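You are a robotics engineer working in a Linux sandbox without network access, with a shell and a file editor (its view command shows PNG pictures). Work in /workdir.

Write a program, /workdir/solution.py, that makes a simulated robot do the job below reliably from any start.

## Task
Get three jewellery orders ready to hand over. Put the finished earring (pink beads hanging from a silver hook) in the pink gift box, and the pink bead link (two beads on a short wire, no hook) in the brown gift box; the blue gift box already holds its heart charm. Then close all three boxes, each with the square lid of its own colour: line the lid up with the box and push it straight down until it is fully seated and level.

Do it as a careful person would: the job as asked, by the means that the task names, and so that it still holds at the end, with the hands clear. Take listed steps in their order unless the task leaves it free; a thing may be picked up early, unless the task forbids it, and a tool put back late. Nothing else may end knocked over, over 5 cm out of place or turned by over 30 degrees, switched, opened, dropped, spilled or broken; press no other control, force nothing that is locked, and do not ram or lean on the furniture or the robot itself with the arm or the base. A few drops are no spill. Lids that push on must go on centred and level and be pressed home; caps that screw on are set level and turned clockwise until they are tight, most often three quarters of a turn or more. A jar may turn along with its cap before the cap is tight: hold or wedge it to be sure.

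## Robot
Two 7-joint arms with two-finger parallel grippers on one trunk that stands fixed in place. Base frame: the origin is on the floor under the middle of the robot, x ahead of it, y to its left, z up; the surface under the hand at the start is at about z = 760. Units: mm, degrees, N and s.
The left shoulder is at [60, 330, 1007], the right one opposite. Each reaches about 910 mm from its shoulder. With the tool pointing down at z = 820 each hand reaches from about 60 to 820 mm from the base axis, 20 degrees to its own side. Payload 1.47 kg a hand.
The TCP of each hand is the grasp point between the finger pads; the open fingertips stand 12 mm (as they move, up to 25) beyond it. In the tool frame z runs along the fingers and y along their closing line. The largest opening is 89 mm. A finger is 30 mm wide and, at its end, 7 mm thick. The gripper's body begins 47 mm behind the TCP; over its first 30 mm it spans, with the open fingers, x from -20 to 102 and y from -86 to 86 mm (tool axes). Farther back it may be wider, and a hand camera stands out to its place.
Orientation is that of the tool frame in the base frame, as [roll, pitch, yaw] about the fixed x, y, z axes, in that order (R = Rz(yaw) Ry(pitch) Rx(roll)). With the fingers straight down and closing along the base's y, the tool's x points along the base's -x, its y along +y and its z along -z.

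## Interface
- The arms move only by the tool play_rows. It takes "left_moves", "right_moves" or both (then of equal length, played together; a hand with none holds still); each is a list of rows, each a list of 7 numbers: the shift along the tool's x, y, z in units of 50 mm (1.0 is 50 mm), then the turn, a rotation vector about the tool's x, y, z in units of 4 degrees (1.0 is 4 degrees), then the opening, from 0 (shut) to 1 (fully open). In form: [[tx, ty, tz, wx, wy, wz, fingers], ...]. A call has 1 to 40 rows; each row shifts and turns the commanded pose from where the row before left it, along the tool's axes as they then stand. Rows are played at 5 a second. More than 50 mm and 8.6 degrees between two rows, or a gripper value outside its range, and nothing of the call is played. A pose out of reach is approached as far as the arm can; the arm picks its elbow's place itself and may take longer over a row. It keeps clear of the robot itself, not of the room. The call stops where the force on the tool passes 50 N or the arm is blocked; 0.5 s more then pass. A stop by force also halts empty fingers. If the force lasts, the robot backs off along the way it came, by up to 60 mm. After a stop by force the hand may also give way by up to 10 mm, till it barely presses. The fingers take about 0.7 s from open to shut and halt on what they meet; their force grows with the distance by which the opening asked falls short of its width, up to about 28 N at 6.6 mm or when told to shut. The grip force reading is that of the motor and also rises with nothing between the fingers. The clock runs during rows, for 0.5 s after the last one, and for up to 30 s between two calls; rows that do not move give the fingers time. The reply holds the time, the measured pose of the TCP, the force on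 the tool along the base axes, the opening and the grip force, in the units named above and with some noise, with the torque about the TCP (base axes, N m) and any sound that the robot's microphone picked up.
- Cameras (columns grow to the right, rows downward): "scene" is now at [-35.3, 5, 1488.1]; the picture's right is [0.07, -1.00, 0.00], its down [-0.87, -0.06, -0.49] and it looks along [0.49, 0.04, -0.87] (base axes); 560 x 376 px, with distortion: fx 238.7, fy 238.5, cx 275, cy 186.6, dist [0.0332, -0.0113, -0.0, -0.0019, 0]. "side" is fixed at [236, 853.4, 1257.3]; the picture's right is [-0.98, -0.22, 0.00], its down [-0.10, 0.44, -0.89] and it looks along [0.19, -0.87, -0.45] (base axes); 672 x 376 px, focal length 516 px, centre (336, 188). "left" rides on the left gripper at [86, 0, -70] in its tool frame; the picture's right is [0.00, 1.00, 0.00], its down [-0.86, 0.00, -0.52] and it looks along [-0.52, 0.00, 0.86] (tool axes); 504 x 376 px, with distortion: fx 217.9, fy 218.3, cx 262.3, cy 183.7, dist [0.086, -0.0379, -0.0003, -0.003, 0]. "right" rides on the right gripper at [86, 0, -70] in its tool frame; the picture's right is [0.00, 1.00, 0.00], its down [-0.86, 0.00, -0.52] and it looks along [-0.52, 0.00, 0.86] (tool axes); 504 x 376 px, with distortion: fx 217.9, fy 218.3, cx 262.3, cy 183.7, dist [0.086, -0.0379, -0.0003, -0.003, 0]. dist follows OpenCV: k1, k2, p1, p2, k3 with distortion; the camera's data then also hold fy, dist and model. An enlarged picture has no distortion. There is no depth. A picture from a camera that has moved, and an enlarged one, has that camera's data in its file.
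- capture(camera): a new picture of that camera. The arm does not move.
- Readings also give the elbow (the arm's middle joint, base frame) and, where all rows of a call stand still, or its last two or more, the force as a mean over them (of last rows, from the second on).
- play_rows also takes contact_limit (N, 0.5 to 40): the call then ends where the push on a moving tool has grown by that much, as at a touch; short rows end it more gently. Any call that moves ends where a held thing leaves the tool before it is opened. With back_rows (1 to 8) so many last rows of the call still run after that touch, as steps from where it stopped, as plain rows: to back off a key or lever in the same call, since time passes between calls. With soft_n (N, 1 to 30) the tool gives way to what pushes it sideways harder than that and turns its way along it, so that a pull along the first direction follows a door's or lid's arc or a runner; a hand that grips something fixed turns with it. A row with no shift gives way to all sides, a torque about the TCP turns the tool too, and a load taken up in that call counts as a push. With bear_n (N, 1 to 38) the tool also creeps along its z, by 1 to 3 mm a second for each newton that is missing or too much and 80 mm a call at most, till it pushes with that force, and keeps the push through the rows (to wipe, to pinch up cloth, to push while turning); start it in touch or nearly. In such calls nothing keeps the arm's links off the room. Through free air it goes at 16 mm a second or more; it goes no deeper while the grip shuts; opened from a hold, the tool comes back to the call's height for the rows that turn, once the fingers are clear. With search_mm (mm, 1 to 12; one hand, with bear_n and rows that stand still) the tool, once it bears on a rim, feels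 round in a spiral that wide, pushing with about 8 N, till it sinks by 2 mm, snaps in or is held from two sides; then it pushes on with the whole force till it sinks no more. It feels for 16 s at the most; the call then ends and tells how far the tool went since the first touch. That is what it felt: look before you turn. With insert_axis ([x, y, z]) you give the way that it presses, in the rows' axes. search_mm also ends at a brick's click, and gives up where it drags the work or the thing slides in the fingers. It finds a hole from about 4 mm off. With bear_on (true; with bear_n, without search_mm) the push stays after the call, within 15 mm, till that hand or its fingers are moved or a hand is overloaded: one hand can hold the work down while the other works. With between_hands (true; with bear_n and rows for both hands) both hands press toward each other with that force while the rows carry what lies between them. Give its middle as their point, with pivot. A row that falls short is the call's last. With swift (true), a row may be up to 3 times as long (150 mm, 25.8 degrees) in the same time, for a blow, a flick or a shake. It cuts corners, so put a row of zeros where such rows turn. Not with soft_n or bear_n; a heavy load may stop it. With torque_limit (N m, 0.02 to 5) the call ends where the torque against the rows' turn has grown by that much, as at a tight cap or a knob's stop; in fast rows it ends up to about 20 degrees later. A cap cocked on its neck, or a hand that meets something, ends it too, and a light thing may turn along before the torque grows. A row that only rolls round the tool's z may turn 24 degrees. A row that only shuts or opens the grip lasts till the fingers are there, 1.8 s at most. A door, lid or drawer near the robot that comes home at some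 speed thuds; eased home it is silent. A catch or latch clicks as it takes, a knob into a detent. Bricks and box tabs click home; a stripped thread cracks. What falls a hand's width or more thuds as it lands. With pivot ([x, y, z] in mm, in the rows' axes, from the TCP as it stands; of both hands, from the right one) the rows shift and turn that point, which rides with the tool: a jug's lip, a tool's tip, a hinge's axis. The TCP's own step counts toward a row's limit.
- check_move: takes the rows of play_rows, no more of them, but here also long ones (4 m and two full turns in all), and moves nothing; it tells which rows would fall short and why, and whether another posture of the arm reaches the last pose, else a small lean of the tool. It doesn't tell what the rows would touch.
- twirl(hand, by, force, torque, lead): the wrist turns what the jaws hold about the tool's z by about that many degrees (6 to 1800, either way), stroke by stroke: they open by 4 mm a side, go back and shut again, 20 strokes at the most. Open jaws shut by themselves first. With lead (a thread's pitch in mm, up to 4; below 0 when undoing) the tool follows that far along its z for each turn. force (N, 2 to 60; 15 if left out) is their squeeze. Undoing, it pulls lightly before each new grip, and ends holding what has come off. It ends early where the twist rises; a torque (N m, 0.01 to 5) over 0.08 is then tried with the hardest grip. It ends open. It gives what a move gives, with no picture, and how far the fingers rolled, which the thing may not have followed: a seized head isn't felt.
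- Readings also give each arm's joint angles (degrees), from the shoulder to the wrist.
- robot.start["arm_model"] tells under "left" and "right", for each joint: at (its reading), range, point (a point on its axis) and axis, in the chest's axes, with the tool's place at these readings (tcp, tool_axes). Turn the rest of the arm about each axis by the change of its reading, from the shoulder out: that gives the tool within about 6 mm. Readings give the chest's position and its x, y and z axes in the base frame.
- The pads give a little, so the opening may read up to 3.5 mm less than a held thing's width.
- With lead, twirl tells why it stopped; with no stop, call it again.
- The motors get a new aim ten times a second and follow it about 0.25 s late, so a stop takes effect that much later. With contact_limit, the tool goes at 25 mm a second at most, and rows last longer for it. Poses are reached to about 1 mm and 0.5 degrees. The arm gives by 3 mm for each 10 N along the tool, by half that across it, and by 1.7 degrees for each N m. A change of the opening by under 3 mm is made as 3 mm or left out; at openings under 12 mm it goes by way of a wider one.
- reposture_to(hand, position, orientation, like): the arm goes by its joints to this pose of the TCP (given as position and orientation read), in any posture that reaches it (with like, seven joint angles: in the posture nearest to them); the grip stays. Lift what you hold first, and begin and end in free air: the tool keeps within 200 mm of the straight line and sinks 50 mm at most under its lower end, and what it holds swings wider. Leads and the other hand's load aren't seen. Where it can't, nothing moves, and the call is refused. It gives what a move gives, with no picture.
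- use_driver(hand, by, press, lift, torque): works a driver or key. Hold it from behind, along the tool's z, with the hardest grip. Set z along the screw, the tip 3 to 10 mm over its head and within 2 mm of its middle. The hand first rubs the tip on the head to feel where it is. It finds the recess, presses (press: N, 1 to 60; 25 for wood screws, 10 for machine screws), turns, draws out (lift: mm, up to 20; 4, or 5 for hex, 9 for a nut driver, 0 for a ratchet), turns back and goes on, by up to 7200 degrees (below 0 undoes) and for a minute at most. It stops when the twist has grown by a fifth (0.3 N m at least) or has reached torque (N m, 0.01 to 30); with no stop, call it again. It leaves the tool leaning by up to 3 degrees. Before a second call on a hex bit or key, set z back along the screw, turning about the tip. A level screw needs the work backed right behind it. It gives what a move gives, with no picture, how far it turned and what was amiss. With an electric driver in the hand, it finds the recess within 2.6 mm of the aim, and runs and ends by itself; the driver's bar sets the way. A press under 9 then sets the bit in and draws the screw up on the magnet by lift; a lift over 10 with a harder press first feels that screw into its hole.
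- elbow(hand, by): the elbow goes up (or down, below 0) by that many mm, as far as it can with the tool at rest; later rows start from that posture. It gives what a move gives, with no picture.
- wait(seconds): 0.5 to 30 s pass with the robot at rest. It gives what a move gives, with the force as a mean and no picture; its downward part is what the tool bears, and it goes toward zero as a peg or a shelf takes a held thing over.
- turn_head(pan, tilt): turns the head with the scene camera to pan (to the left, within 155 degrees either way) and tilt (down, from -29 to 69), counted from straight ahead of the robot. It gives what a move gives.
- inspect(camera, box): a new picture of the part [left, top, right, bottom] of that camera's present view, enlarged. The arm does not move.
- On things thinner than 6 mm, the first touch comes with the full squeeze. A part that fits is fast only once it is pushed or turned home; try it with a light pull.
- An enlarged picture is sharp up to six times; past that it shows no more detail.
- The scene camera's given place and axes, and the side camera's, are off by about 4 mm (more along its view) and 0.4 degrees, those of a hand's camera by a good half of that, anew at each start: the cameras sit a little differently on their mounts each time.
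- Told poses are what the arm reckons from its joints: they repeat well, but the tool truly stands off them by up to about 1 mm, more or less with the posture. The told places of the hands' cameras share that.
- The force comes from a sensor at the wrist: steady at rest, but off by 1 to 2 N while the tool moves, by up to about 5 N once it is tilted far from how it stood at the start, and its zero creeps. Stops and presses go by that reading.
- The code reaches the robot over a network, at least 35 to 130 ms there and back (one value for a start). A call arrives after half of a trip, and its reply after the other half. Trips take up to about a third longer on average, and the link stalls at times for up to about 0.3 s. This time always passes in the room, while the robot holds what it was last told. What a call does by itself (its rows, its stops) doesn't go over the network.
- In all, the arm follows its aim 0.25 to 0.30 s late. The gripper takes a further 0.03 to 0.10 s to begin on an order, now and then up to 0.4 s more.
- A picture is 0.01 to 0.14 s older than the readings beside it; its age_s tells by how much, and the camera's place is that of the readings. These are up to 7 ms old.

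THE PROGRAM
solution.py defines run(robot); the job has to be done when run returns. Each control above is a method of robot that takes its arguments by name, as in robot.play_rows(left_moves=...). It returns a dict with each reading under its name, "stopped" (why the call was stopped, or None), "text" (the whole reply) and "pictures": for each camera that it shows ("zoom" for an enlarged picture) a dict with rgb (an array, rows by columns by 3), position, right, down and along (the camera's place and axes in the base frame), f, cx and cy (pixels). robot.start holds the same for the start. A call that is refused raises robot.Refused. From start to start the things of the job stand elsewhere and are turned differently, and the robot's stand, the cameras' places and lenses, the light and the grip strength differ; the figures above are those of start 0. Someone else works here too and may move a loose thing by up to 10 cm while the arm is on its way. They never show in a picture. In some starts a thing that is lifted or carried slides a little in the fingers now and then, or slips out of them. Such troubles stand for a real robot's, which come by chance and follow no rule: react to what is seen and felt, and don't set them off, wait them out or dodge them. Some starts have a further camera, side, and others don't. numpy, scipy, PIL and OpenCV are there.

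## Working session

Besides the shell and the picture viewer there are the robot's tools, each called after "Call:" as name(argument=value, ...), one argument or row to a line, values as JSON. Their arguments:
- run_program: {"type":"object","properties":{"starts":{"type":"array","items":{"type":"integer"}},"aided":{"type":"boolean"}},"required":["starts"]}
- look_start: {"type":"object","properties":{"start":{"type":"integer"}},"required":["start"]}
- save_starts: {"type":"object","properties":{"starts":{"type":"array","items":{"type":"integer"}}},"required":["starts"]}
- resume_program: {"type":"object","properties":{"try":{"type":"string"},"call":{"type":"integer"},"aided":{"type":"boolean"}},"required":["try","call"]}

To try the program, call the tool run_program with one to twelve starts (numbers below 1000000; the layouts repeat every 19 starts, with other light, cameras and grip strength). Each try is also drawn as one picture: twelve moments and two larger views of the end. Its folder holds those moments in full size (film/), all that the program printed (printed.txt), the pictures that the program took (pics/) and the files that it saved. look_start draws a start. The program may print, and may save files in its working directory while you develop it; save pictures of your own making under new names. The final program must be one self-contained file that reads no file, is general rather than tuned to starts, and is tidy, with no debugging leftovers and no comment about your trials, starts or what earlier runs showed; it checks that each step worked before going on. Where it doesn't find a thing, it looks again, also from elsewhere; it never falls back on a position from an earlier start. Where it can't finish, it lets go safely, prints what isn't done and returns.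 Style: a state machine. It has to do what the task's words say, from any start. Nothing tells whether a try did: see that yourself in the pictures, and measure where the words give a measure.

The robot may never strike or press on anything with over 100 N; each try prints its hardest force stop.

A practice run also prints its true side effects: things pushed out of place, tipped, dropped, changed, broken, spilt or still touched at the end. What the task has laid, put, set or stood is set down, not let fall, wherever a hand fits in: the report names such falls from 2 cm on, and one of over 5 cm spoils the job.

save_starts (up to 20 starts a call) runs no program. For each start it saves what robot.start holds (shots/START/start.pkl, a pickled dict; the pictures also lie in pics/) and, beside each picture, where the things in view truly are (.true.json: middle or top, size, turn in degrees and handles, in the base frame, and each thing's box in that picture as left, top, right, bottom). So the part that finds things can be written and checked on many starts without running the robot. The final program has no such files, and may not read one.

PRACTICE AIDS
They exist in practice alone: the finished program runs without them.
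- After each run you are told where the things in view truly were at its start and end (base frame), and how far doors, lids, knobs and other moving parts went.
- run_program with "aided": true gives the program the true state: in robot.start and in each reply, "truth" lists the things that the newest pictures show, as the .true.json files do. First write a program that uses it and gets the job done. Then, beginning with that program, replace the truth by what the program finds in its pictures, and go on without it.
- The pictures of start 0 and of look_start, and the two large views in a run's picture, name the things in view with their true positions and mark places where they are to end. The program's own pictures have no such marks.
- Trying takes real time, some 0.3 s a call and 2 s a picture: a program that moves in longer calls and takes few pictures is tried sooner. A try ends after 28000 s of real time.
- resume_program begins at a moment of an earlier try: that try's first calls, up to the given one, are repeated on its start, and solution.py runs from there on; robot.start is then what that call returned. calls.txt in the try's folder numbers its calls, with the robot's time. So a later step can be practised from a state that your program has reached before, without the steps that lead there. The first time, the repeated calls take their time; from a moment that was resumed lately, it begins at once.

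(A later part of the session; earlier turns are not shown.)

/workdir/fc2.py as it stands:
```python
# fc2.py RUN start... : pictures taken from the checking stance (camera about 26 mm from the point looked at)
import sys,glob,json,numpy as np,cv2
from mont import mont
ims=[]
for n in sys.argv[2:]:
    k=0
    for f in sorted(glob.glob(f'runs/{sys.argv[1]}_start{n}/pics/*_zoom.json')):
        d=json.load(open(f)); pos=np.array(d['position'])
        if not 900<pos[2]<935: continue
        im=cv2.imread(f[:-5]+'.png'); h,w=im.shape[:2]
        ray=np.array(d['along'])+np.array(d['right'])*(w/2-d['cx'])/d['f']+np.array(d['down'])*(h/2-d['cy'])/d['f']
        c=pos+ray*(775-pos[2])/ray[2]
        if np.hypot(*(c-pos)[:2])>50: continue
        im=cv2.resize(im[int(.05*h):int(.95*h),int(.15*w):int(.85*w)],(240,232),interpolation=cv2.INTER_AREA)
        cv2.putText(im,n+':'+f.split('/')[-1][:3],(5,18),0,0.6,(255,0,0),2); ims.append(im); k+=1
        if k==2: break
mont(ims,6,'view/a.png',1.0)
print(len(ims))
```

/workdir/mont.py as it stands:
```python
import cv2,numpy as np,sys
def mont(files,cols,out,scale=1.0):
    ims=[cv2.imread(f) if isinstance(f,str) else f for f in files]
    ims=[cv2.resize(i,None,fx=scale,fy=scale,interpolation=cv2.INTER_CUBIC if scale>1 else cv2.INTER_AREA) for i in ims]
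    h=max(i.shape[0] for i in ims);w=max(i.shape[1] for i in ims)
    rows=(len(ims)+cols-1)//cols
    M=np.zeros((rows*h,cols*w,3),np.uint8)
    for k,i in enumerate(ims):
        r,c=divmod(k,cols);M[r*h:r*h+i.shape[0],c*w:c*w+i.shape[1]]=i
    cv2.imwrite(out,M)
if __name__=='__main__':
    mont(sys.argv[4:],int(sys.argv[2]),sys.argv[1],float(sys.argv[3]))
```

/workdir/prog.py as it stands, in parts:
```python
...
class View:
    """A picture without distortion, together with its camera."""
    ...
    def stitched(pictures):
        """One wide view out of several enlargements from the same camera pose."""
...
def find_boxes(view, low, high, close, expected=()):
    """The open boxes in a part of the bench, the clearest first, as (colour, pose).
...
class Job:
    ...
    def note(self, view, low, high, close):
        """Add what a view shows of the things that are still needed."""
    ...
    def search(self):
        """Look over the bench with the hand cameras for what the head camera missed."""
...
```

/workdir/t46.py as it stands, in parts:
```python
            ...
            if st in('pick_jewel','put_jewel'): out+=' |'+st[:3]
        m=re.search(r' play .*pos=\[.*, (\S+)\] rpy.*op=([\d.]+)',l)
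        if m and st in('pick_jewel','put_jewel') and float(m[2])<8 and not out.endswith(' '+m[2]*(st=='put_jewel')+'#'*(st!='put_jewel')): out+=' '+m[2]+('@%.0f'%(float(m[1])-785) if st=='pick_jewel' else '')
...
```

Call:
run_program(
  starts=[179,180,181,182,183,184,185,186,187,188,189,190],
)

```text
start 179: the program ran to its end; ended at 237 s after 167 calls; force stops 0; side effects: none; picture: runs/051_start179/film.png
truly, at the start (base frame, mm): bead link middle [709.0, 261.0, 763.0], turned -119.0 degrees; gift box middle [514.0, -100.0, 773.0], turned -87.0 degrees; gift box middle [611.0, -122.0, 773.0], turned -20.0 degrees; gift box lid middle [575.0, -401.0, 766.0], turned 58.0 degrees; gift box lid middle [542.0, -269.0, 766.0], turned -177.0 degrees; gift box lid middle [505.0, 181.0, 766.0], turned 118.0 degrees; gift box middle [580.0, 60.0, 773.0], turned -90.0 degrees; heart charm middle [589.0, 60.0, 762.0], turned -90.0 degrees; round-nose pliers handle middle [682.0, -105.0, 766.0], turned to -0.0 degrees (shut 0.0, open 15.0); round-nose pliers middle [707.0, -102.0, 766.0], turned -90.0 degrees
truly, at the end (base frame, mm): bead link middle [514.0, -99.0, 765.0], turned 93.0 degrees; gift box middle [515.0, -99.0, 773.0], turned -87.0 degrees; gift box middle [613.0, -119.0, 773.0], turned -20.0 degrees; gift box lid middle [613.0, -119.0, 781.0], turned 160.0 degrees; gift box lid middle [515.0, -99.0, 781.0], turned -87.0 degrees; gift box lid middle [580.0, 59.0, 781.0], turned 90.0 degrees; gift box middle [580.0, 59.0, 773.0], turned -90.0 degrees
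truly, parts that move: round-nose pliers handle turns from 0 (shut) to 15 (open) degrees: -0 at the start, -0 to -0 on the way, -0 at the end; bead drop turns from -125 (shut) to 125 (open) degrees: -60.6 at the start, -65.3 to 14.8 on the way, -38.5 at the end; cleaner time key slides from 0 (shut) to 2 (open) mm: -0 at the start, -0 to -0 on the way, -0 at the end; top drawer unit drawer slides from 0 (shut) to 455 (open) mm: 0 at the start, 0 to 0 on the way, 0 at the end; cleaner lid turns from 0 (shut) to 100 (open) degrees: -0 at the start, -0 to -0 on the way, -0 at the end; flat-nose pliers handle turns from 0 (shut) to 24 (open) degrees: -0 at the start, -0 to -0 on the way, -0 at the end; kitchen scale tare button slides from 0 (shut) to 2 (open) mm: -0 at the start, -0 to -0 on the way, -0 at the end; pin end turns from 0 (shut) to 85 (open) degrees: -0 at the start, -0 to -0 on the way, -0 at the end
Both pieces are packed and all three boxes are closed.

start 180: the program ran to its end; ended at 255 s after 175 calls; force stops 0; side effects: none; picture: runs/051_start180/film.png
truly, at the start (base frame, mm): gift box middle [483.0, -109.0, 773.0], turned 165.0 degrees; gift box middle [475.0, 80.0, 773.0], turned -61.0 degrees; gift box lid middle [634.0, -26.0, 766.0], turned -11.0 degrees; gift box lid middle [472.0, -212.0, 766.0], turned -105.0 degrees; gift box lid middle [613.0, 420.0, 766.0], turned 3.0 degrees; gift box middle [580.0, 110.0, 773.0], turned -90.0 degrees; heart charm middle [589.0, 110.0, 762.0], turned -90.0 degrees; round-nose pliers handle middle [682.0, -55.0, 766.0], turned to -0.0 degrees (shut 0.0, open 15.0); round-nose pliers middle [707.0, -52.0, 766.0], turned -90.0 degrees; sorting dish middle [750.0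, -200.0, 772.0], turned -90.0 degrees; sorting dish middle [730.0, 380.0, 772.0], turned -90.0 degrees
truly, at the end (base frame, mm): gift box middle [484.0, -110.0, 773.0], turned 165.0 degrees; gift box middle [476.0, 81.0, 773.0], turned -61.0 degrees; gift box lid middle [476.0, 81.0, 781.0], turned -61.0 degrees; gift box lid middle [484.0, -109.0, 781.0], turned -105.0 degrees; gift box lid middle [580.0, 109.0, 781.0], turned -90.0 degrees; gift box middle [581.0, 109.0, 773.0], turned -90.0 degrees
truly, parts that move: round-nose pliers handle turns from 0 (shut) to 15 (open) degrees: -0 at the start, -0 to -0 on the way, -0 at the end; cleaner time key slides from 0 (shut) to 2 (open) mm: -0 at the start, -0 to -0 on the way, -0 at the end; top drawer unit drawer slides from 0 (shut) to 455 (open) mm: 0 at the start, 0 to 0 on the way, 0 at the end; bead drop turns from -125 (shut) to 125 (open) degrees: -60.6 at the start, -60.7 to -13.9 on the way, -40.7 at the end; flat-nose pliers handle turns from 0 (shut) to 24 (open) degrees: -0 at the start, -0 to -0 on the way, -0 at the end; kitchen scale tare button slides from 0 (shut) to 2 (open) mm: -0 at the start, -0 to -0 on the way, -0 at the end
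brown: the lid caught on the rim
Both pieces are packed and all three boxes are closed.

start 181: the program ran to its end; ended at 462 s after 381 calls; force stops 0; side effects: none; picture: runs/051_start181/film.png
truly, at the start (base frame, mm): bead link middle [731.0, 121.0, 763.0], turned -135.0 degrees; gift box middle [484.0, -112.0, 773.0], turned -79.0 degrees; gift box middle [376.0, 160.0, 773.0], turned -160.0 degrees; gift box lid middle [521.0, -258.0, 766.0], turned 85.0 degrees; gift box lid middle [446.0, 44.0, 766.0], turned -121.0 degrees; gift box lid middle [362.0, 341.0, 766.0], turned 118.0 degrees; gift box middle [480.0, 160.0, 773.0], turned -90.0 degrees; heart charm middle [489.0, 160.0, 762.0], turned -90.0 degrees; sorting dish middle [650.0, -150.0, 772.0], turned -90.0 degrees; round-nose pliers handle middle [582.0, -5.0, 766.0], turned to -0.0 degrees (shut 0.0, open 15.0); round-nose pliers middle [607.0, -2.0, 766.0], turned -90.0 degrees; brass bangle middle [670.0, -320.0, 762.0], turned -90.0 degrees; steel bangle middle [700.0, -235.0, 762.0], turned -90.0 degrees; sponge middle [630.0, -430.0, 776.0]
truly, at the end (base frame, mm): bead link middle [485.0, -113.0, 765.0], turned 100.0 degrees; gift box middle [485.0, -112.0, 773.0], turned -78.0 degrees; gift box middle [376.0, 160.0, 773.0], turned -161.0 degrees; gift box lid middle [376.0, 160.0, 781.0], turned -161.0 degrees; gift box lid middle [485.0, -112.0, 781.0], turned -168.0 degrees; gift box lid middle [421.0, 281.0, 766.0], turned 109.0 degrees; gift box middle [480.0, 160.0, 773.0], turned -90.0 degrees; kitchen scale tare button middle [574.0, 665.0, 779.0], slid to -0.0 (shut 0.0, open 2.0); sponge middle [630.0, -430.0, 776.0]; sorting dish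 middle [630.0, 430.0, 772.0], turned -90.0 degrees; water jug middle [680.0, -575.0, 832.0], turned -70.0 degrees
truly, parts that move: round-nose pliers handle turns from 0 (shut) to 15 (open) degrees: -0 at the start, -0 to -0 on the way, -0 at the end; kitchen scale tare button slides from 0 (shut) to 2 (open) mm: -0 at the start, -0 to -0 on the way, -0 at the end; bead drop turns from -125 (shut) to 125 (open) degrees: -60.6 at the start, -60.6 to 46.5 on the way, -46.5 at the end; cleaner time key slides from 0 (shut) to 2 (open) mm: -0 at the start, -0 to -0 on the way, -0 at the end; cleaner start key slides from 0 (shut) to 2 (open) mm: -0 at the start, -0 to -0 on the way, -0 at the end; flat-nose pliers handle turns from 0 (shut) to 24 (open) degrees: -0 at the start, -0 to -0 on the way, -0 at the end; hook eye turns from 0 (shut) to 70 (open) degrees: -0 at the start, -0 to -0 on the way, -0 at the end; hook eye turns from 0 (shut) to 70 (open) degrees: -0 at the start, -0 to -0 on the way, -0 at the end
blue: the left arm was stopped: stopped in row 10 (left hand): the held thing left the tool; the commanded pose is now the measured one
blue: the blue box is not where it was
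blue: the blue box is not where it was
blue: the blue box is not where it was
blue: the blue box is not where it was
blue: the blue box is not where it was
blue: the blue box is not where it was
blue: the blue box is not where it was
Not done: the blue box is not closed.

start 182: the program ran to its end; ended at 262 s after 193 calls; force stops 0; side effects: none; picture: runs/051_start182/film.png
truly, at the start (base frame, mm): gift box middle [356.0, -111.0, 773.0], turned 22.0 degrees; gift box middle [473.0, -60.0, 773.0], turned -84.0 degrees; gift box lid middle [480.0, -372.0, 766.0], turned -113.0 degrees; gift box lid middle [347.0, -237.0, 766.0], turned 131.0 degrees; gift box lid middle [575.0, 484.0, 766.0], turned -17.0 degrees; gift box middle [480.0, 110.0, 773.0], turned -90.0 degrees; heart charm middle [489.0, 110.0, 762.0], turned -90.0 degrees; round-nose pliers handle middle [582.0, -55.0, 766.0], turned to -0.0 degrees (shut 0.0, open 15.0); sorting dish middle [650.0, -200.0, 772.0], turned -90.0 degrees; round-nose pliers middle [607.0, -52.0, 766.0], turned -90.0 degrees; sorting dish middle [630.0, 380.0, 772.0], turned -90.0 degrees; steel bangle middle [700.0, -285.0, 762.0], turned -90.0 degrees; brass bangle middle [670.0, -370.0, 762.0], turned -90.0 degrees
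truly, at the end (base frame, mm): gift box middle [357.0, -110.0, 773.0], turned 22.0 degrees; gift box middle [474.0, -58.0, 773.0], turned -84.0 degrees; gift box lid middle [473.0, -58.0, 781.0], turned 6.0 degrees; gift box lid middle [357.0, -109.0, 781.0], turned 112.0 degrees; gift box lid middle [480.0, 109.0, 781.0], turned -90.0 degrees; gift box middle [481.0, 109.0, 773.0], turned -90.0 degrees; kitchen scale tare button middle [574.0, 615.0, 779.0], slid to -0.0 (shut 0.0, open 2.0); sponge middle [630.0, -480.0, 776.0]
truly, parts that move: round-nose pliers handle turns from 0 (shut) to 15 (open) degrees: -0 at the start, -0 to -0 on the way, -0 at the end; kitchen scale tare button slides from 0 (shut) to 2 (open) mm: -0 at the start, -0 to -0 on the way, -0 at the end; flat-nose pliers handle turns from 0 (shut) to 24 (open) degrees: -0 at the start, -0 to -0 on the way, -0 at the end; bead drop turns from -125 (shut) to 125 (open) degrees: -60.6 at the start, -60.6 to 11.2 on the way, -41.2 at the end; hook eye turns from 0 (shut) to 70 (open) degrees: -0 at the start, -0 to -0 on the way, -0 at the end; hook eye turns from 0 (shut) to 70 (open) degrees: -0 at the start, -0 to -0 on the way, -0 at the end; hook eye turns from 0 (shut) to 70 (open) degrees: -0 at the start, -0 to -0 on the way, -0 at the end; hook eye turns from 0 (shut) to 70 (open) degrees: -0 at the start, -0 to -0 on the way, -0 at the end
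earring: it is not where the head camera saw it
pink: the lid caught on the rim
pink: the lid caught on the rim
Both pieces are packed and all three boxes are closed.

start 183: the program ran to its end; ended at 230 s after 168 calls; force stops 0; side effects: none; picture: runs/051_start183/film.png
truly, at the start (base frame, mm): gift box middle [452.0, 15.0, 773.0], turned 161.0 degrees; gift box middle [623.0, 34.0, 773.0], turned 118.0 degrees; gift box lid middle [684.0, -315.0, 766.0], turned -121.0 degrees; gift box lid middle [487.0, -287.0, 766.0], turned -166.0 degrees; gift box lid middle [542.0, 495.0, 766.0], turned -19.0 degrees; gift box middle [580.0, 160.0, 773.0], turned -90.0 degrees; heart charm middle [589.0, 160.0, 762.0], turned -90.0 degrees; round-nose pliers handle middle [682.0, -5.0, 766.0], turned to -0.0 degrees (shut 0.0, open 15.0); round-nose pliers middle [707.0, -2.0, 766.0], turned -90.0 degrees; sorting dish middle [750.0, -150.0, 772.0], turned -90.0 degrees
truly, at the end (base frame, mm): gift box middle [452.0, 16.0, 773.0], turned 161.0 degrees; gift box middle [623.0, 35.0, 773.0], turned 118.0 degrees; gift box lid middle [623.0, 35.0, 781.0], turned -151.0 degrees; gift box lid middle [453.0, 16.0, 781.0], turned -109.0 degrees; gift box lid middle [580.0, 159.0, 781.0], turned 0.0 degrees; gift box middle [580.0, 160.0, 773.0], turned -90.0 degrees
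truly, parts that move: round-nose pliers handle turns from 0 (shut) to 15 (open) degrees: -0 at the start, -0 to -0 on the way, -0 at the end; bead drop turns from -125 (shut) to 125 (open) degrees: -60.6 at the start, -60.6 to -12.3 on the way, -39.7 at the end; flat-nose pliers handle turns from 0 (shut) to 24 (open) degrees: -0 at the start, -0 to -0 on the way, -0 at the end; cleaner time key slides from 0 (shut) to 2 (open) mm: -0 at the start, -0 to -0 on the way, -0 at the end; cleaner start key slides from 0 (shut) to 2 (open) mm: -0 at the start, -0 to -0 on the way, -0 at the end; top drawer unit drawer slides from 0 (shut) to 455 (open) mm: 0 at the start, 0 to 0 on the way, 0 at the end; kitchen scale tare button slides from 0 (shut) to 2 (open) mm: -0 at the start, -0 to -0 on the way, -0 at the end
Both pieces are packed and all three boxes are closed.

start 184: the program ran to its end; ended at 200 s after 152 calls; force stops 0; side effects: none; picture: runs/051_start184/film.png
truly, at the start (base frame, mm): gift box middle [389.0, 26.0, 773.0], turned -91.0 degrees; gift box middle [493.0, -4.0, 773.0], turned 80.0 degrees; gift box lid middle [535.0, -248.0, 766.0], turned -6.0 degrees; gift box lid middle [384.0, -107.0, 766.0], turned 162.0 degrees; gift box lid middle [373.0, 312.0, 766.0], turned -153.0 degrees; gift box middle [480.0, 110.0, 773.0], turned -90.0 degrees; heart charm middle [489.0, 110.0, 762.0], turned -90.0 degrees; round-nose pliers handle middle [582.0, -55.0, 766.0], turned to -0.0 degrees (shut 0.0, open 15.0); round-nose pliers middle [607.0, -52.0, 766.0], turned -90.0 degrees; sorting dish middle [630.0, 380.0, 772.0], turned -90.0 degrees; flat-nose pliers handle middle [784.0, 25.0, 764.0], turned to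 -0.0 degrees (shut 0.0, open 24.0); sorting dish middle [650.0, -200.0, 772.0], turned -90.0 degrees; bead drop middle [598.0, -333.0, 763.0], turned to -60.6 degrees (shut -125.0, open 125.0); flat-nose pliers middle [789.0, -14.0, 765.0], turned -90.0 degrees
truly, at the end (base frame, mm): gift box middle [390.0, 26.0, 773.0], turned -91.0 degrees; gift box middle [493.0, -6.0, 773.0], turned 79.0 degrees; gift box lid middle [493.0, -6.0, 781.0], turned 79.0 degrees; gift box lid middle [390.0, 26.0, 781.0], turned 179.0 degrees; gift box lid middle [481.0, 110.0, 781.0], turned -180.0 degrees; gift box middle [481.0, 109.0, 773.0], turned -90.0 degrees; sponge middle [630.0, -480.0, 776.0]
truly, parts that move: round-nose pliers handle turns from 0 (shut) to 15 (open) degrees: -0 at the start, -0 to -0 on the way, -0 at the end; flat-nose pliers handle turns from 0 (shut) to 24 (open) degrees: -0 at the start, -0 to -0 on the way, -0 at the end; bead drop turns from -125 (shut) to 125 (open) degrees: -60.6 at the start, -60.6 to 3.7 on the way, -26.8 at the end; kitchen scale tare button slides from 0 (shut) to 2 (open) mm: -0 at the start, -0 to -0 on the way, -0 at the end; cleaner time key slides from 0 (shut) to 2 (open) mm: -0 at the start, -0 to -0 on the way, -0 at the end
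Both pieces are packed and all three boxes are closed.

start 185: the program ran to its end; ended at 515 s after 414 calls; force stops 0; side effects: none; picture: runs/051_start185/film.png
truly, at the start (base frame, mm): gift box middle [418.0, -70.0, 773.0], turned 109.0 degrees; bead earring middle [370.0, -352.0, 761.0], turned 174.0 degrees; gift box middle [376.0, 97.0, 773.0], turned 22.0 degrees; gift box lid middle [552.0, -292.0, 766.0], turned 107.0 degrees; gift box lid middle [530.0, -147.0, 766.0], turned -163.0 degrees; gift box lid middle [434.0, 456.0, 766.0], turned -85.0 degrees; gift box middle [480.0, 110.0, 773.0], turned -90.0 degrees; bead drop middle [369.0, -336.0, 763.0], turned to -60.6 degrees (shut -125.0, open 125.0); round-nose pliers handle middle [582.0, -55.0, 766.0], turned to -0.0 degrees (shut 0.0, open 15.0); sorting dish middle [650.0, -200.0, 772.0], turned -90.0 degrees; round-nose pliers middle [607.0, -52.0, 766.0], turned -90.0 degrees; heart charm middle [489.0, 110.0, 762.0], turned -90.0 degrees; steel bangle middle [700.0, -285.0, 762.0], turned -90.0 degrees; brass bangle middle [670.0, -370.0, 762.0], turned -90.0 degrees; sponge middle [630.0, -480.0, 776.0]
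truly, at the end (base frame, mm): gift box middle [418.0, -68.0, 773.0], turned 109.0 degrees; gift box middle [378.0, 98.0, 773.0], turned 22.0 degrees; gift box lid middle [379.0, 98.0, 781.0], turned -158.0 degrees; gift box lid middle [419.0, -68.0, 781.0], turned -161.0 degrees; gift box lid middle [466.0, 355.0, 766.0], turned -114.0 degrees; gift box middle [480.0, 110.0, 773.0], turned -90.0 degrees; kitchen scale tare button middle [574.0, 615.0, 779.0], slid to -0.0 (shut 0.0, open 2.0); sponge middle [630.0, -480.0, 776.0]
truly, parts that move: bead drop turns from -125 (shut) to 125 (open) degrees: -60.6 at the start, -68.1 to -0.6 on the way, -2 at the end; round-nose pliers handle turns from 0 (shut) to 15 (open) degrees: -0 at the start, -0 to -0 on the way, -0 at the end; kitchen scale tare button slides from 0 (shut) to 2 (open) mm: -0 at the start, -0 to -0 on the way, -0 at the end; flat-nose pliers handle turns from 0 (shut) to 24 (open) degrees: -0 at the start, -0 to -0 on the way, -0 at the end; pin end turns from 0 (shut) to 85 (open) degrees: -0 at the start, -0 to -0 on the way, -0 at the end; pin end turns from 0 (shut) to 85 (open) degrees: -0 at the start, -0 to -0 on the way, -0 at the end; pin end turns from 0 (shut) to 85 (open) degrees: -0 at the start, -0 to -0 on the way, -0 at the end; pin end turns from 0 (shut) to 85 (open) degrees: -0 at the start, -0 to -0 on the way, -0 at the end
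pink: the right arm was stopped: stopped in row 5 (right hand): the held thing left the tool; the commanded pose is now the measured one
blue: the left arm was stopped: stopped in row 10 (left hand): the held thing left the tool; the commanded pose is now the measured one
blue: the blue box is not where it was
blue: the blue box is not where it was
blue: the blue box is not where it was
blue: the blue box is not where it was
blue: the blue box is not where it was
blue: the blue box is not where it was
blue: the blue box is not where it was
Not done: the blue box is not closed.

start 186: the program ran to its end; ended at 249 s after 176 calls; force stops 0; side effects: none; picture: runs/051_start186/film.png
truly, at the start (base frame, mm): gift box middle [409.0, 47.0, 773.0], turned 35.0 degrees; gift box middle [583.0, -32.0, 773.0], turned 160.0 degrees; gift box lid middle [585.0, -344.0, 766.0], turned -160.0 degrees; gift box lid middle [413.0, -100.0, 766.0], turned -172.0 degrees; gift box lid middle [475.0, 233.0, 766.0], turned -133.0 degrees; gift box middle [530.0, 110.0, 773.0], turned -90.0 degrees; round-nose pliers handle middle [632.0, -55.0, 766.0], turned to -0.0 degrees (shut 0.0, open 15.0); round-nose pliers middle [657.0, -52.0, 766.0], turned -90.0 degrees; sorting dish middle [700.0, -200.0, 772.0], turned -90.0 degrees; heart charm middle [539.0, 110.0, 762.0], turned -90.0 degrees; kitchen scale tare button middle [624.0, 615.0, 779.0], slid to -0.0 (shut 0.0, open 2.0); steel bangle middle [750.0, -285.0, 762.0], turned -90.0 degrees; brass bangle middle [720.0, -370.0, 762.0], turned -90.0 degrees
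truly, at the end (base frame, mm): gift box middle [409.0, 47.0, 773.0], turned 36.0 degrees; gift box middle [584.0, -32.0, 773.0], turned 160.0 degrees; gift box lid middle [583.0, -32.0, 781.0], turned -110.0 degrees; gift box lid middle [409.0, 48.0, 781.0], turned -145.0 degrees; gift box lid middle [531.0, 108.0, 781.0], turned -180.0 degrees; gift box middle [530.0, 109.0, 773.0], turned -90.0 degrees; kitchen scale tare button middle [624.0, 615.0, 779.0], slid to -0.0 (shut 0.0, open 2.0)
truly, parts that move: round-nose pliers handle turns from 0 (shut) to 15 (open) degrees: -0 at the start, -0 to -0 on the way, -0 at the end; kitchen scale tare button slides from 0 (shut) to 2 (open) mm: -0 at the start, -0 to -0 on the way, -0 at the end; bead drop turns from -125 (shut) to 125 (open) degrees: -60.6 at the start, -60.6 to -20.7 on the way, -36.5 at the end; flat-nose pliers handle turns from 0 (shut) to 24 (open) degrees: -0 at the start, -0 to -0 on the way, -0 at the end
blue: the lid caught on the rim
Both pieces are packed and all three boxes are closed.

start 187: the program ran to its end; ended at 258 s after 190 calls; force stops 0; side effects: none; picture: runs/051_start187/film.png
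truly, at the start (base frame, mm): gift box middle [269.0, 164.0, 773.0], turned 174.0 degrees; gift box middle [253.0, 57.0, 773.0], turned 113.0 degrees; gift box lid middle [329.0, -269.0, 766.0], turned -12.0 degrees; gift box lid middle [343.0, -167.0, 766.0], turned 175.0 degrees; gift box lid middle [422.0, 306.0, 766.0], turned -180.0 degrees; gift box middle [380.0, 160.0, 773.0], turned -90.0 degrees; round-nose pliers handle middle [482.0, -5.0, 766.0], turned to -0.0 degrees (shut 0.0, open 15.0); heart charm middle [389.0, 160.0, 762.0], turned -90.0 degrees; round-nose pliers middle [507.0, -2.0, 766.0], turned -90.0 degrees; sorting dish middle [550.0, -150.0, 772.0], turned -90.0 degrees; steel bangle middle [600.0, -235.0, 762.0], turned -90.0 degrees; brass bangle middle [570.0, -320.0, 762.0], turned -90.0 degrees; heart charm middle [700.0, -72.0, 770.0], turned 20.0 degrees
truly, at the end (base frame, mm): gift box middle [268.0, 165.0, 773.0], turned 174.0 degrees; gift box middle [253.0, 59.0, 773.0], turned 113.0 degrees; gift box lid middle [253.0, 58.0, 781.0], turned 114.0 degrees; gift box lid middle [269.0, 165.0, 781.0], turned -96.0 degrees; gift box lid middle [381.0, 158.0, 781.0], turned 90.0 degrees; gift box middle [381.0, 158.0, 773.0], turned -90.0 degrees; water jug middle [580.0, -575.0, 832.0], turned -70.0 degrees; kitchen scale tare button middle [474.0, 665.0, 779.0], slid to -0.0 (shut 0.0, open 2.0); sponge middle [530.0, -430.0, 776.0]; sorting dish middle [530.0, 430.0, 772.0], turned -90.0 degrees; sorting dish middle [610.0, 520.0, 772.0], turned -90.0 degrees; brass bangle middle [570.0, -320.0, 762.0], turned -90.0 degrees; kitchen scale middle [560.0, 720.0, 769.0], turned -90.0 degrees
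truly, parts that move: round-nose pliers handle turns from 0 (shut) to 15 (open) degrees: -0 at the start, -0 to -0 on the way, -0 at the end; kitchen scale tare button slides from 0 (shut) to 2 (open) mm: -0 at the start, -0 to -0 on the way, -0 at the end; bead drop turns from -125 (shut) to 125 (open) degrees: -60.6 at the start, -82.6 to -23.6 on the way, -53.9 at the end; phone side button slides from 0 (shut) to 1 (open) mm: -0 at the start, -0 to -0 on the way, -0 at the end; flat-nose pliers handle turns from 0 (shut) to 24 (open) degrees: -0 at the start, -0 to -0 on the way, -0 at the end; hook eye turns from 0 (shut) to 70 (open) degrees: -0 at the start, -0 to -0 on the way, -0 at the end; hook eye turns from 0 (shut) to 70 (open) degrees: -0 at the start, -0 to -0 on the way, -0 at the end
brown: the lid caught on the rim
blue: the lid caught on the rim
Both pieces are packed and all three boxes are closed.

start 188: the program ran to its end; ended at 619 s after 478 calls; force stops 0; side effects: none; picture: runs/051_start188/film.png
truly, at the start (base frame, mm): bead link middle [526.0, 210.0, 763.0], turned -75.0 degrees; gift box middle [377.0, -22.0, 773.0], turned -164.0 degrees; gift box middle [386.0, 106.0, 773.0], turned -160.0 degrees; gift box lid middle [511.0, -161.0, 766.0], turned 150.0 degrees; gift box lid middle [369.0, -228.0, 766.0], turned 72.0 degrees; gift box lid middle [408.0, 376.0, 766.0], turned 119.0 degrees; gift box middle [480.0, 110.0, 773.0], turned -90.0 degrees; heart charm middle [489.0, 110.0, 762.0], turned -90.0 degrees; sorting dish middle [650.0, -200.0, 772.0], turned -90.0 degrees; bead drop middle [530.0, -420.0, 763.0], turned to -60.6 degrees (shut -125.0, open 125.0); round-nose pliers handle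 middle [582.0, -55.0, 766.0], turned to -0.0 degrees (shut 0.0, open 15.0); sorting dish middle [630.0, 380.0, 772.0], turned -90.0 degrees; steel bangle middle [700.0, -285.0, 762.0], turned -90.0 degrees; round-nose pliers middle [607.0, -52.0, 766.0], turned -90.0 degrees; brass bangle middle [670.0, -370.0, 762.0], turned -90.0 degrees; sponge middle [630.0, -480.0, 776.0]
truly, at the end (base frame, mm): bead link middle [378.0, -21.0, 765.0], turned -76.0 degrees; gift box middle [378.0, -20.0, 773.0], turned -164.0 degrees; gift box middle [397.0, 110.0, 773.0], turned -157.0 degrees; gift box lid middle [397.0, 110.0, 781.0], turned -67.0 degrees; gift box lid middle [378.0, -19.0, 781.0], turned -164.0 degrees; gift box lid middle [542.0, -200.0, 766.0], turned 90.0 degrees; gift box middle [482.0, 111.0, 773.0], turned -89.0 degrees; kitchen scale tare button middle [574.0, 615.0, 779.0], slid to -0.0 (shut 0.0, open 2.0); sponge middle [630.0, -480.0, 776.0]
truly, parts that move: bead drop turns from -125 (shut) to 125 (open) degrees: -60.6 at the start, -105.8 to 25.7 on the way, -105.8 at the end; round-nose pliers handle turns from 0 (shut) to 15 (open) degrees: -0 at the start, -0 to -0 on the way, -0 at the end; kitchen scale tare button slides from 0 (shut) to 2 (open) mm: -0 at the start, -0 to -0 on the way, -0 at the end; cleaner time key slides from 0 (shut) to 2 (open) mm: -0 at the start, -0 to -0 on the way, -0 at the end; flat-nose pliers handle turns from 0 (shut) to 24 (open) degrees: -0 at the start, -0 to -0 on the way, -0 at the end; cleaner lid turns from 0 (shut) to 100 (open) degrees: -0 at the start, -0 to -0 on the way, -0 at the end; cleaner start key slides from 0 (shut) to 2 (open) mm: -0 at the start, -0 to -0 on the way, -0 at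 the end
pink: the lid slid in the fingers
pink: the lid caught on the rim
pink: the lid slid in the fingers
pink: the lid caught on the rim
pink: the lid caught on the rim
blue: the lid caught on the rim
blue: the lid caught on the rim
blue: the lid does not go home
blue: the lid caught on the rim
blue: the blue box is not where it was
blue: the blue box is not where it was
blue: the blue box is not where it was
blue: the blue box is not where it was
Not done: the blue box is not closed.

start 189: the program ran to its end; ended at 196 s after 153 calls; force stops 0; side effects: none; picture: runs/051_start189/film.png
truly, at the start (base frame, mm): gift box middle [380.0, 30.0, 773.0], turned 17.0 degrees; gift box middle [514.0, -72.0, 773.0], turned 26.0 degrees; gift box lid middle [340.0, -74.0, 766.0], turned 7.0 degrees; gift box lid middle [522.0, -343.0, 766.0], turned 162.0 degrees; gift box lid middle [492.0, 309.0, 766.0], turned 16.0 degrees; gift box middle [480.0, 60.0, 773.0], turned -90.0 degrees; heart charm middle [489.0, 60.0, 762.0], turned -90.0 degrees; bead drop middle [408.0, -332.0, 763.0], turned to -60.6 degrees (shut -125.0, open 125.0); round-nose pliers handle middle [582.0, -105.0, 766.0], turned to -0.0 degrees (shut 0.0, open 15.0); sorting dish middle [650.0, -250.0, 772.0], turned -90.0 degrees; round-nose pliers middle [607.0, -102.0, 766.0], turned -90.0 degrees; sorting dish middle [630.0, 330.0, 772.0], turned -90.0 degrees; steel bangle middle [700.0, -335.0, 762.0], turned -90.0 degrees; brass bangle middle [670.0, -420.0, 762.0], turned -90.0 degrees
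truly, at the end (base frame, mm): gift box middle [380.0, 31.0, 773.0], turned 17.0 degrees; gift box middle [515.0, -71.0, 773.0], turned 26.0 degrees; gift box lid middle [515.0, -70.0, 781.0], turned -64.0 degrees; gift box lid middle [380.0, 31.0, 781.0], turned -163.0 degrees; gift box lid middle [481.0, 59.0, 781.0], turned -90.0 degrees; gift box middle [481.0, 60.0, 773.0], turned -90.0 degrees; kitchen scale tare button middle [574.0, 565.0, 779.0], slid to -0.0 (shut 0.0, open 2.0); sponge middle [630.0, -530.0, 776.0]
truly, parts that move: bead drop turns from -125 (shut) to 125 (open) degrees: -60.6 at the start, -60.6 to -12.5 on the way, -30.7 at the end; round-nose pliers handle turns from 0 (shut) to 15 (open) degrees: -0 at the start, -0 to -0 on the way, -0 at the end; kitchen scale tare button slides from 0 (shut) to 2 (open) mm: -0 at the start, -0 to -0 on the way, -0 at the end; flat-nose pliers handle turns from 0 (shut) to 24 (open) degrees: -0 at the start, -0 to -0 on the way, -0 at the end
Both pieces are packed and all three boxes are closed.

start 190: the program ran to its end; ended at 215 s after 162 calls; force stops 0; side effects: none; picture: runs/051_start190/film.png
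truly, at the start (base frame, mm): bead link middle [557.0, 374.0, 763.0], turned -149.0 degrees; gift box middle [344.0, -22.0, 773.0], turned -69.0 degrees; gift box middle [488.0, -68.0, 773.0], turned 152.0 degrees; gift box lid middle [429.0, -323.0, 766.0], turned 111.0 degrees; gift box lid middle [345.0, -160.0, 766.0], turned 160.0 degrees; gift box lid middle [360.0, 162.0, 766.0], turned 70.0 degrees; gift box middle [480.0, 160.0, 773.0], turned -90.0 degrees; heart charm middle [489.0, 160.0, 762.0], turned -90.0 degrees; sorting dish middle [650.0, -150.0, 772.0], turned -90.0 degrees; round-nose pliers handle middle [582.0, -5.0, 766.0], turned to -0.0 degrees (shut 0.0, open 15.0); brass bangle middle [670.0, -320.0, 762.0], turned -90.0 degrees; round-nose pliers middle [607.0, -2.0, 766.0], turned -90.0 degrees; steel bangle middle [700.0, -235.0, 762.0], turned -90.0 degrees; sponge middle [630.0, -430.0, 776.0]
truly, at the end (base frame, mm): bead link middle [344.0, -18.0, 765.0], turned 111.0 degrees; gift box middle [345.0, -20.0, 773.0], turned -69.0 degrees; gift box middle [490.0, -68.0, 773.0], turned 152.0 degrees; gift box lid middle [490.0, -68.0, 781.0], turned 152.0 degrees; gift box lid middle [345.0, -20.0, 781.0], turned -159.0 degrees; gift box lid middle [480.0, 160.0, 781.0], turned 0.0 degrees; gift box middle [480.0, 160.0, 773.0], turned -90.0 degrees; kitchen scale tare button middle [574.0, 665.0, 779.0], slid to -0.0 (shut 0.0, open 2.0); sponge middle [630.0, -430.0, 776.0]; sorting dish middle [630.0, 430.0, 772.0], turned -90.0 degrees; water jug middle [680.0, -575.0, 832.0], turned -70.0 degrees
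truly, parts that move: round-nose pliers handle turns from 0 (shut) to 15 (open) degrees: -0 at the start, -0 to -0 on the way, -0 at the end; kitchen scale tare button slides from 0 (shut) to 2 (open) mm: -0 at the start, -0 to -0 on the way, -0 at the end; bead drop turns from -125 (shut) to 125 (open) degrees: -60.6 at the start, -66.8 to -13.1 on the way, -28.9 at the end; cleaner time key slides from 0 (shut) to 2 (open) mm: -0 at the start, -0 to -0 on the way, -0 at the end; cleaner start key slides from 0 (shut) to 2 (open) mm: -0 at the start, -0 to -0 on the way, -0 at the end; flat-nose pliers handle turns from 0 (shut) to 24 (open) degrees: -0 at the start, -0 to -0 on the way, -0 at the end
Both pieces are packed and all three boxes are closed.
```

```bash
cd /workdir && cat > t52.py <<'EOF'
import sys,glob,json,numpy as np,cv2
import prog as P
def load(f):
    d=json.load(open(f)); d['rgb']=cv2.imread(f[:-5]+'.png')[...,::-1]; return d
for n in sys.argv[2:]:
    fs=sorted(glob.glob(f'runs/{sys.argv[1]}_start{n}/pics/*_zoom.json'))
    ds=[load(f) for f in fs]
    idx=[i for i,d in enumerate(ds) if d['position'][2]>1300]
    for k in range(0,min(len(idx),18),6):
        v=P.View.stitched([ds[i] for i in idx[k:k+6]])
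        print(n,fs[idx[k]][-13:-10],[(c,b.p[:2].round().tolist(),round(b.yaw)) for c,b in P.find_boxes(v,*P.BENCH,False)])
        cv2.imwrite(f'view/s{n}_{k//6}.png',v.rgb[...,::-1].astype(np.uint8))
EOF
python t52.py 051 181 185 188
```

```text
181 005 [('pink', [377.0, 161.0], 19), ('blue', [480.0, 160.0], 0), ('brown', [483.0, -110.0], 11)]
181 172 [('blue', [481.0, 160.0], 0), ('blue', [809.0, -14.0], 75), ('pink', [460.0, 161.0], 0)]
181 209 [('blue', [481.0, 160.0], 0), ('pink', [460.0, 161.0], 0)]
185 005 [('pink', [381.0, 100.0], 22), ('brown', [423.0, -68.0], 18), ('blue', [486.0, 113.0], 0)]
185 101 [('pink', [384.0, 100.0], 22), ('brown', [423.0, -67.0], 18), ('blue', [486.0, 113.0], 0)]
185 208 [('blue', [486.0, 113.0], 0), ('pink', [467.0, 113.0], 0)]
188 005 [('pink', [392.0, 111.0], 20), ('brown', [383.0, -18.0], 15), ('blue', [488.0, 115.0], 0)]
188 151 [('pink', [405.0, 115.0], 23), ('brown', [383.0, -17.0], 16), ('blue', [489.0, 115.0], -1)]
188 339 [('pink', [490.0, 116.0], 2)]
```

```bash
cd /workdir && python - <<'EOF'
import cv2,glob
from mont import mont
a=cv2.imread('view/s188_2.png'); print(a.shape)
h,w=a.shape[:2]
ims=[cv2.resize(a[int(.35*h):int(.95*h),int(.28*w):int(.56*w)],(504,376))]
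fs=sorted(glob.glob('runs/051_start188/pics/*_zoom.png'))
print([f[-12:-9] for f in fs])
cv2.imwrite('view/c.png',ims[0])
EOF
python fc2.py 051 188 185; cp view/a.png view/d.png; python mont.py view/a.png 2 0.8 view/c.png view/d.png
```

```text
(675, 1510, 3)
['005', '006', '007', '008', '009', '010', '013', '014', '016', '017', '029', '031', '041', '042', '049', '050', '053', '063', '065', '073', '080', '082', '092', '094', '101', '103', '105', '110', '112', '116', '118', '121', '123', '125', '136', '139', '151', '152', '153', '154', '155', '156', '158', '160', '170', '172', '180', '182', '185', '187', '195', '197', '207', '209', '211', '220', '222', '229', '231', '242', '248', '250', '258', '261', '267', '269', '272', '274', '281', '283', '286', '288', '297', '299', '309', '311', '319', '321', '326', '328', '339', '340', '341', '342', '343', '344', '347', '349', '358', '360', '362', '364', '366', '376', '377', '378', '379', '380', '381', '383', '385', '387', '389', '393', '398', '400', '408', '410', '412', '415', '417', '426', '427', '428', '429', '430', '431', '434', '436', '438', '440', '444', '448', '450', '459', '461', '463', '465', '467', '477', '478', '479', '480', '481', '482', '484', '486', '488', '490', '494', '500', '502', '510', '512', '514', '516', '518']
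4
```

View /workdir/view/a.png

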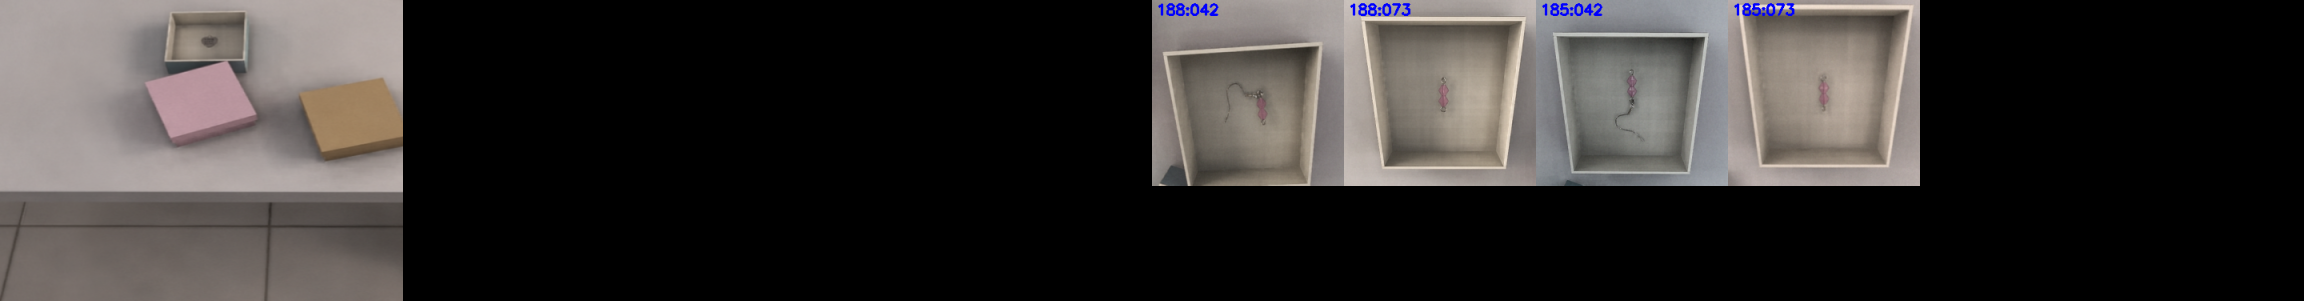

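```bash
cd /workdir
cat > t53.py <<'EOF'
import glob,re,sys,numpy as np
from prog import finger_reach
out=[];tot=0
for f in sorted(sum((glob.glob(f'runs/{r}_start*/log.txt') for r in sys.argv[1:]),[])):
    L=open(f).read().split('\n')
    for i,l in enumerate(L):
        if l.startswith("== put_jewel ['earring']"):
            blk=[]
            for x in L[i+1:]:
                if x.startswith('=='): break
                blk.append(x)
            P=[x for x in blk if ' play ' in x]
            b=[x for x in blk if x.startswith('   box (')]
            if not b or not any('contact_limit' in x for x in P): continue
            tot+=1
            rim=float(b[0].split()[3]); floor=rim-24.5
            def h(x):
                e=eval(re.search(r'rpy=(\[.*?\])',x)[1]); c=np.cos(np.radians(np.hypot(e[0],e[1])))
                return round(eval(re.search(r'pos=(\[.*?\])',x)[1])[2]-25*c-floor,1)
            k=[n for n,x in enumerate(P) if 'bear_n' in x]
            if k: out.append((f[5:-8].replace('_start',':'),[float(h(x)) for x in P[k[0]-1:k[0]+2]]))
print(tot,len(out)); print(out)
EOF
python t53.py 024 028 032 033 039 040 041 042 044; grep -A14 "== put_jewel \['earring" runs/017_start*/log.txt | grep "contact_limit" | sed -E 's/rpy.*//' | cut -c1-150 | head -12
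```

```text
86 66
[('024:20', [15.5, 8.3, 5.6]), ('024:21', [17.3, 9.7, 0.0]), ('024:22', [15.0, 3.7, 0.1]), ('024:28', [16.4, 5.8, 0.4]), ('024:32', [17.6, 10.2, 6.2]), ('024:34', [18.3, 13.4, 1.0]), ('024:36', [17.1, 8.5, 5.8]), ('024:53', [18.0, 11.1, 1.0]), ('024:58', [16.3, 11.5, 10.4]), ('024:77', [18.8, 11.8, 1.7]), ('028:100', [17.4, 10.3, 2.9]), ('028:101', [16.7, 10.7, 0.5]), ('028:103', [16.8, 9.4, -0.6]), ('028:104', [17.0, 8.6, -0.1]), ('028:106', [17.5, 11.4, 0.1]), ('028:107', [13.2, 0.3, 0.3]), ('028:108', [17.8, 10.6, 0.2]), ('028:110', [14.0, 7.3, 3.2]), ('028:111', [17.6, 12.3, 3.3]), ('032:114', [17.3, 7.9, 1.4]), ('032:115', [16.8, 9.3, -0.5]), ('032:118', [15.4, 3.6, 0.4]), ('032:119', [15.9, 3.3, 1.5]), ('032:120', [16.8, 6.0, 0.2]), ('032:121', [4.0, 3.4, 3.4]), ('033:125', [16.8, 8.3, -0.2]), ('033:126', [15.8, 9.8, 0.1]), ('033:131', [17.0, 10.0, 6.2]), ('033:132', [17.1, 9.6, 0.5]), ('033:133', [15.5, 6.4, -0.3]), ('039:109', [15.5, 4.0, 0.5]), ('039:128', [16.7, 10.0, 8.2]), ('040:100', [14.0, 6.0, 0.3]), ('040:103', [17.1, 9.4, -0.4]), ('040:109', [16.6, 8.7, -0.7]), ('040:114', [17.3, 11.1, 3.7]), ('040:120', [16.6, 8.7, 0.0]), ('040:128', [16.5, 8.4, -0.7]), ('040:131', [16.4, 8.5, -0.5]), ('040:135', [15.7, 7.8, -0.0]), ('041:136', [14.8, 6.2, -0.2]), ('041:137', [17.5, 9.7, 1.1]), ('041:138', [17.3, 8.3, -0.2]), ('041:141', [17.4, 11.0, -0.1]), ('041:142', [16.8, 8.5, -0.2]), ('041:144', [16.0, 6.5, -0.3]), ('041:145', [15.2, 14.2, 14.0]), ('041:146', [18.0, 7.9, 1.6]), ('041:147', [16.8, 9.2, 5.5]), ('042:121', [10.1, 5.0, 3.6]), ('042:143', [17.4, 9.9, -0.1]), ('042:149', [17.1, 9.8, -0.2]), ('042:150', [14.4, 4.7, -0.4]), ('042:151', [15.5, 11.1, 10.6]), ('042:152', [16.6, 8.8, -0.0]), ('042:153', [14.4, 4.8, 0.9]), ('042:154', [17.6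, 11.6, 5.8]), ('042:155', [17.0, 7.9, 0.7]), ('042:18', [17.4, 10.3, -0.2]), ('042:28', [17.1, 8.4, 0.1]), ('044:10', [17.4, 11.9, 2.8]), ('044:13', [18.2, 6.9, 2.5]), ('044:139', [17.6, 8.9, 4.4]), ('044:3', [16.8, 4.3, 1.4]), ('044:6', [17.8, 9.5, 1.1]), ('044:9', [17.6, 10.1, 0.7])]
runs/017_start0/log.txt-     40.3 play r n=6 {'contact_limit': 4} pos=[482.7, -65.6, 808.3] 
runs/017_start0/log.txt-     41.5 play r n=3 {'contact_limit': 4} pos=[478.3, -62.8, 798.1] 
runs/017_start0/log.txt-     42.6 play r n=3 {'contact_limit': 6} pos=[477.7, -62.6, 792.7] 
runs/017_start0/log.txt-     45.1 play r n=9 {'contact_limit': 3} pos=[477.1, -62.2, 786.8] 
runs/017_start10/log.txt-     39.1 play r n=6 {'contact_limit': 4} pos=[382.4, 164.1, 808.6] 
runs/017_start10/log.txt-     40.8 play r n=4 {'contact_limit': 4} pos=[387.6, 166.4, 801.6] 
runs/017_start10/log.txt-     42.4 play r n=5 {'contact_limit': 6} pos=[388.9, 166.2, 791.0] 
runs/017_start10/log.txt-     44.7 play r n=7 {'contact_limit': 3} pos=[388.9, 166.3, 786.6] 
runs/017_start11/log.txt-     50.9 play r n=6 {'contact_limit': 4} pos=[468.3, -60.2, 808.0] 
runs/017_start11/log.txt-     52.1 play r n=3 {'contact_limit': 4} pos=[462.7, -61.6, 798.1] 
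runs/017_start11/log.txt-     53.4 play r n=3 {'contact_limit': 6} pos=[461.9, -61.2, 792.1] 
runs/017_start11/log.txt-     55.6 play r n=8 {'contact_limit': 3} pos=[461.3, -61.0, 786.7] 
```

```bash
cd /workdir; for r in 024 028 032 033 041 042 043 044 045 049 051; do echo -n "$r: $(ls -d runs/${r}_start* | wc -l) starts; "; grep -H "left the tool" runs/${r}_start*/printed.txt | sed -E 's/runs\/[0-9]+_start([0-9]+)\/printed.txt:([a-z]+).*row ([0-9]+).*/\1 \2 row\3;/' | tr '\n' ' '; echo; done; grep -B4 -A1 "left the tool\|held thing" runs/04[12]_start*/log.txt runs/03[23]_start*/log.txt | grep " play " | sed -E 's/rpy.*op=/op=/; s/j=[-0-9,]*//; s/runs\///; s/log.txt//' | cut -c1-150 | tail -14
```

```text
024: 10 starts; 
028: 12 starts; 109 earring row23; 
032: 12 starts; 
033: 12 starts; 128 earring row22; 135 earring row1; 
041: 12 starts; 
042: 12 starts; 
043: 6 starts; 
044: 6 starts; 
045: 12 starts; 161 brown row5; 
049: 12 starts; 
051: 12 starts; 181 blue row10; 185 pink row5; 185 blue row10; 
033_start124/-    154.6 play r n=5 {'contact_limit': 3.0} pos=[447.6, 44.4, 780.0] op=80.8/0.0  
033_start124/:    156.2 play r n=2  pos=[447.6, 44.2, 779.9] op=72.8/0.0  stopped in row 2 (right hand): the held thing left the tool; the commanded p
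033_start124/-    157.5 play r n=3  pos=[447.1, 44.0, 794.9] op=73.2/0.7  
033_start128/-     29.5 play r n=2  pos=[371.8, -331.6, 784.9] op=6.5/27.3  
033_start128/-     30.9 play r n=4  pos=[372.2, -331.6, 805.0] op=6.5/28.0  
033_start128/:     35.7 play r n=23  pos=[407.4, 73.6, 842.0] op=0.0/22.7  stopped in row 22 (right hand): the held thing left the tool; the commanded
033_start133/-    186.0 play l n=2  pos=[351.5, 97.1, 824.2] op=80.8/0.0  
033_start133/-    186.9 play l n=1  pos=[351.3, 98.3, 815.3] op=80.8/0.2  
033_start133/-    188.6 play l n=5 {'contact_limit': 3.0} pos=[352.5, 96.8, 793.9] op=80.8/0.0  
033_start133/-    190.2 play l n=5 {'contact_limit': 3.0} pos=[351.2, 98.0, 781.1] op=80.8/0.1  
033_start133/:    191.9 play l n=2  pos=[351.1, 98.0, 780.6] op=74.4/1.5  stopped in row 2 (left hand): the held thing left the tool; the commanded po
033_start133/-    193.2 play l n=3  pos=[350.9, 98.7, 795.5] op=74.0/1.7  
033_start135/-     36.5 play r n=22  pos=[424.3, 5.8, 842.4] op=6.3/27.6  
033_start135/:     37.4 play r n=1  pos=[423.8, 10.4, 841.8] op=0.0/22.4  stopped in row 1 (right hand): the held thing left the tool; the commanded p
```

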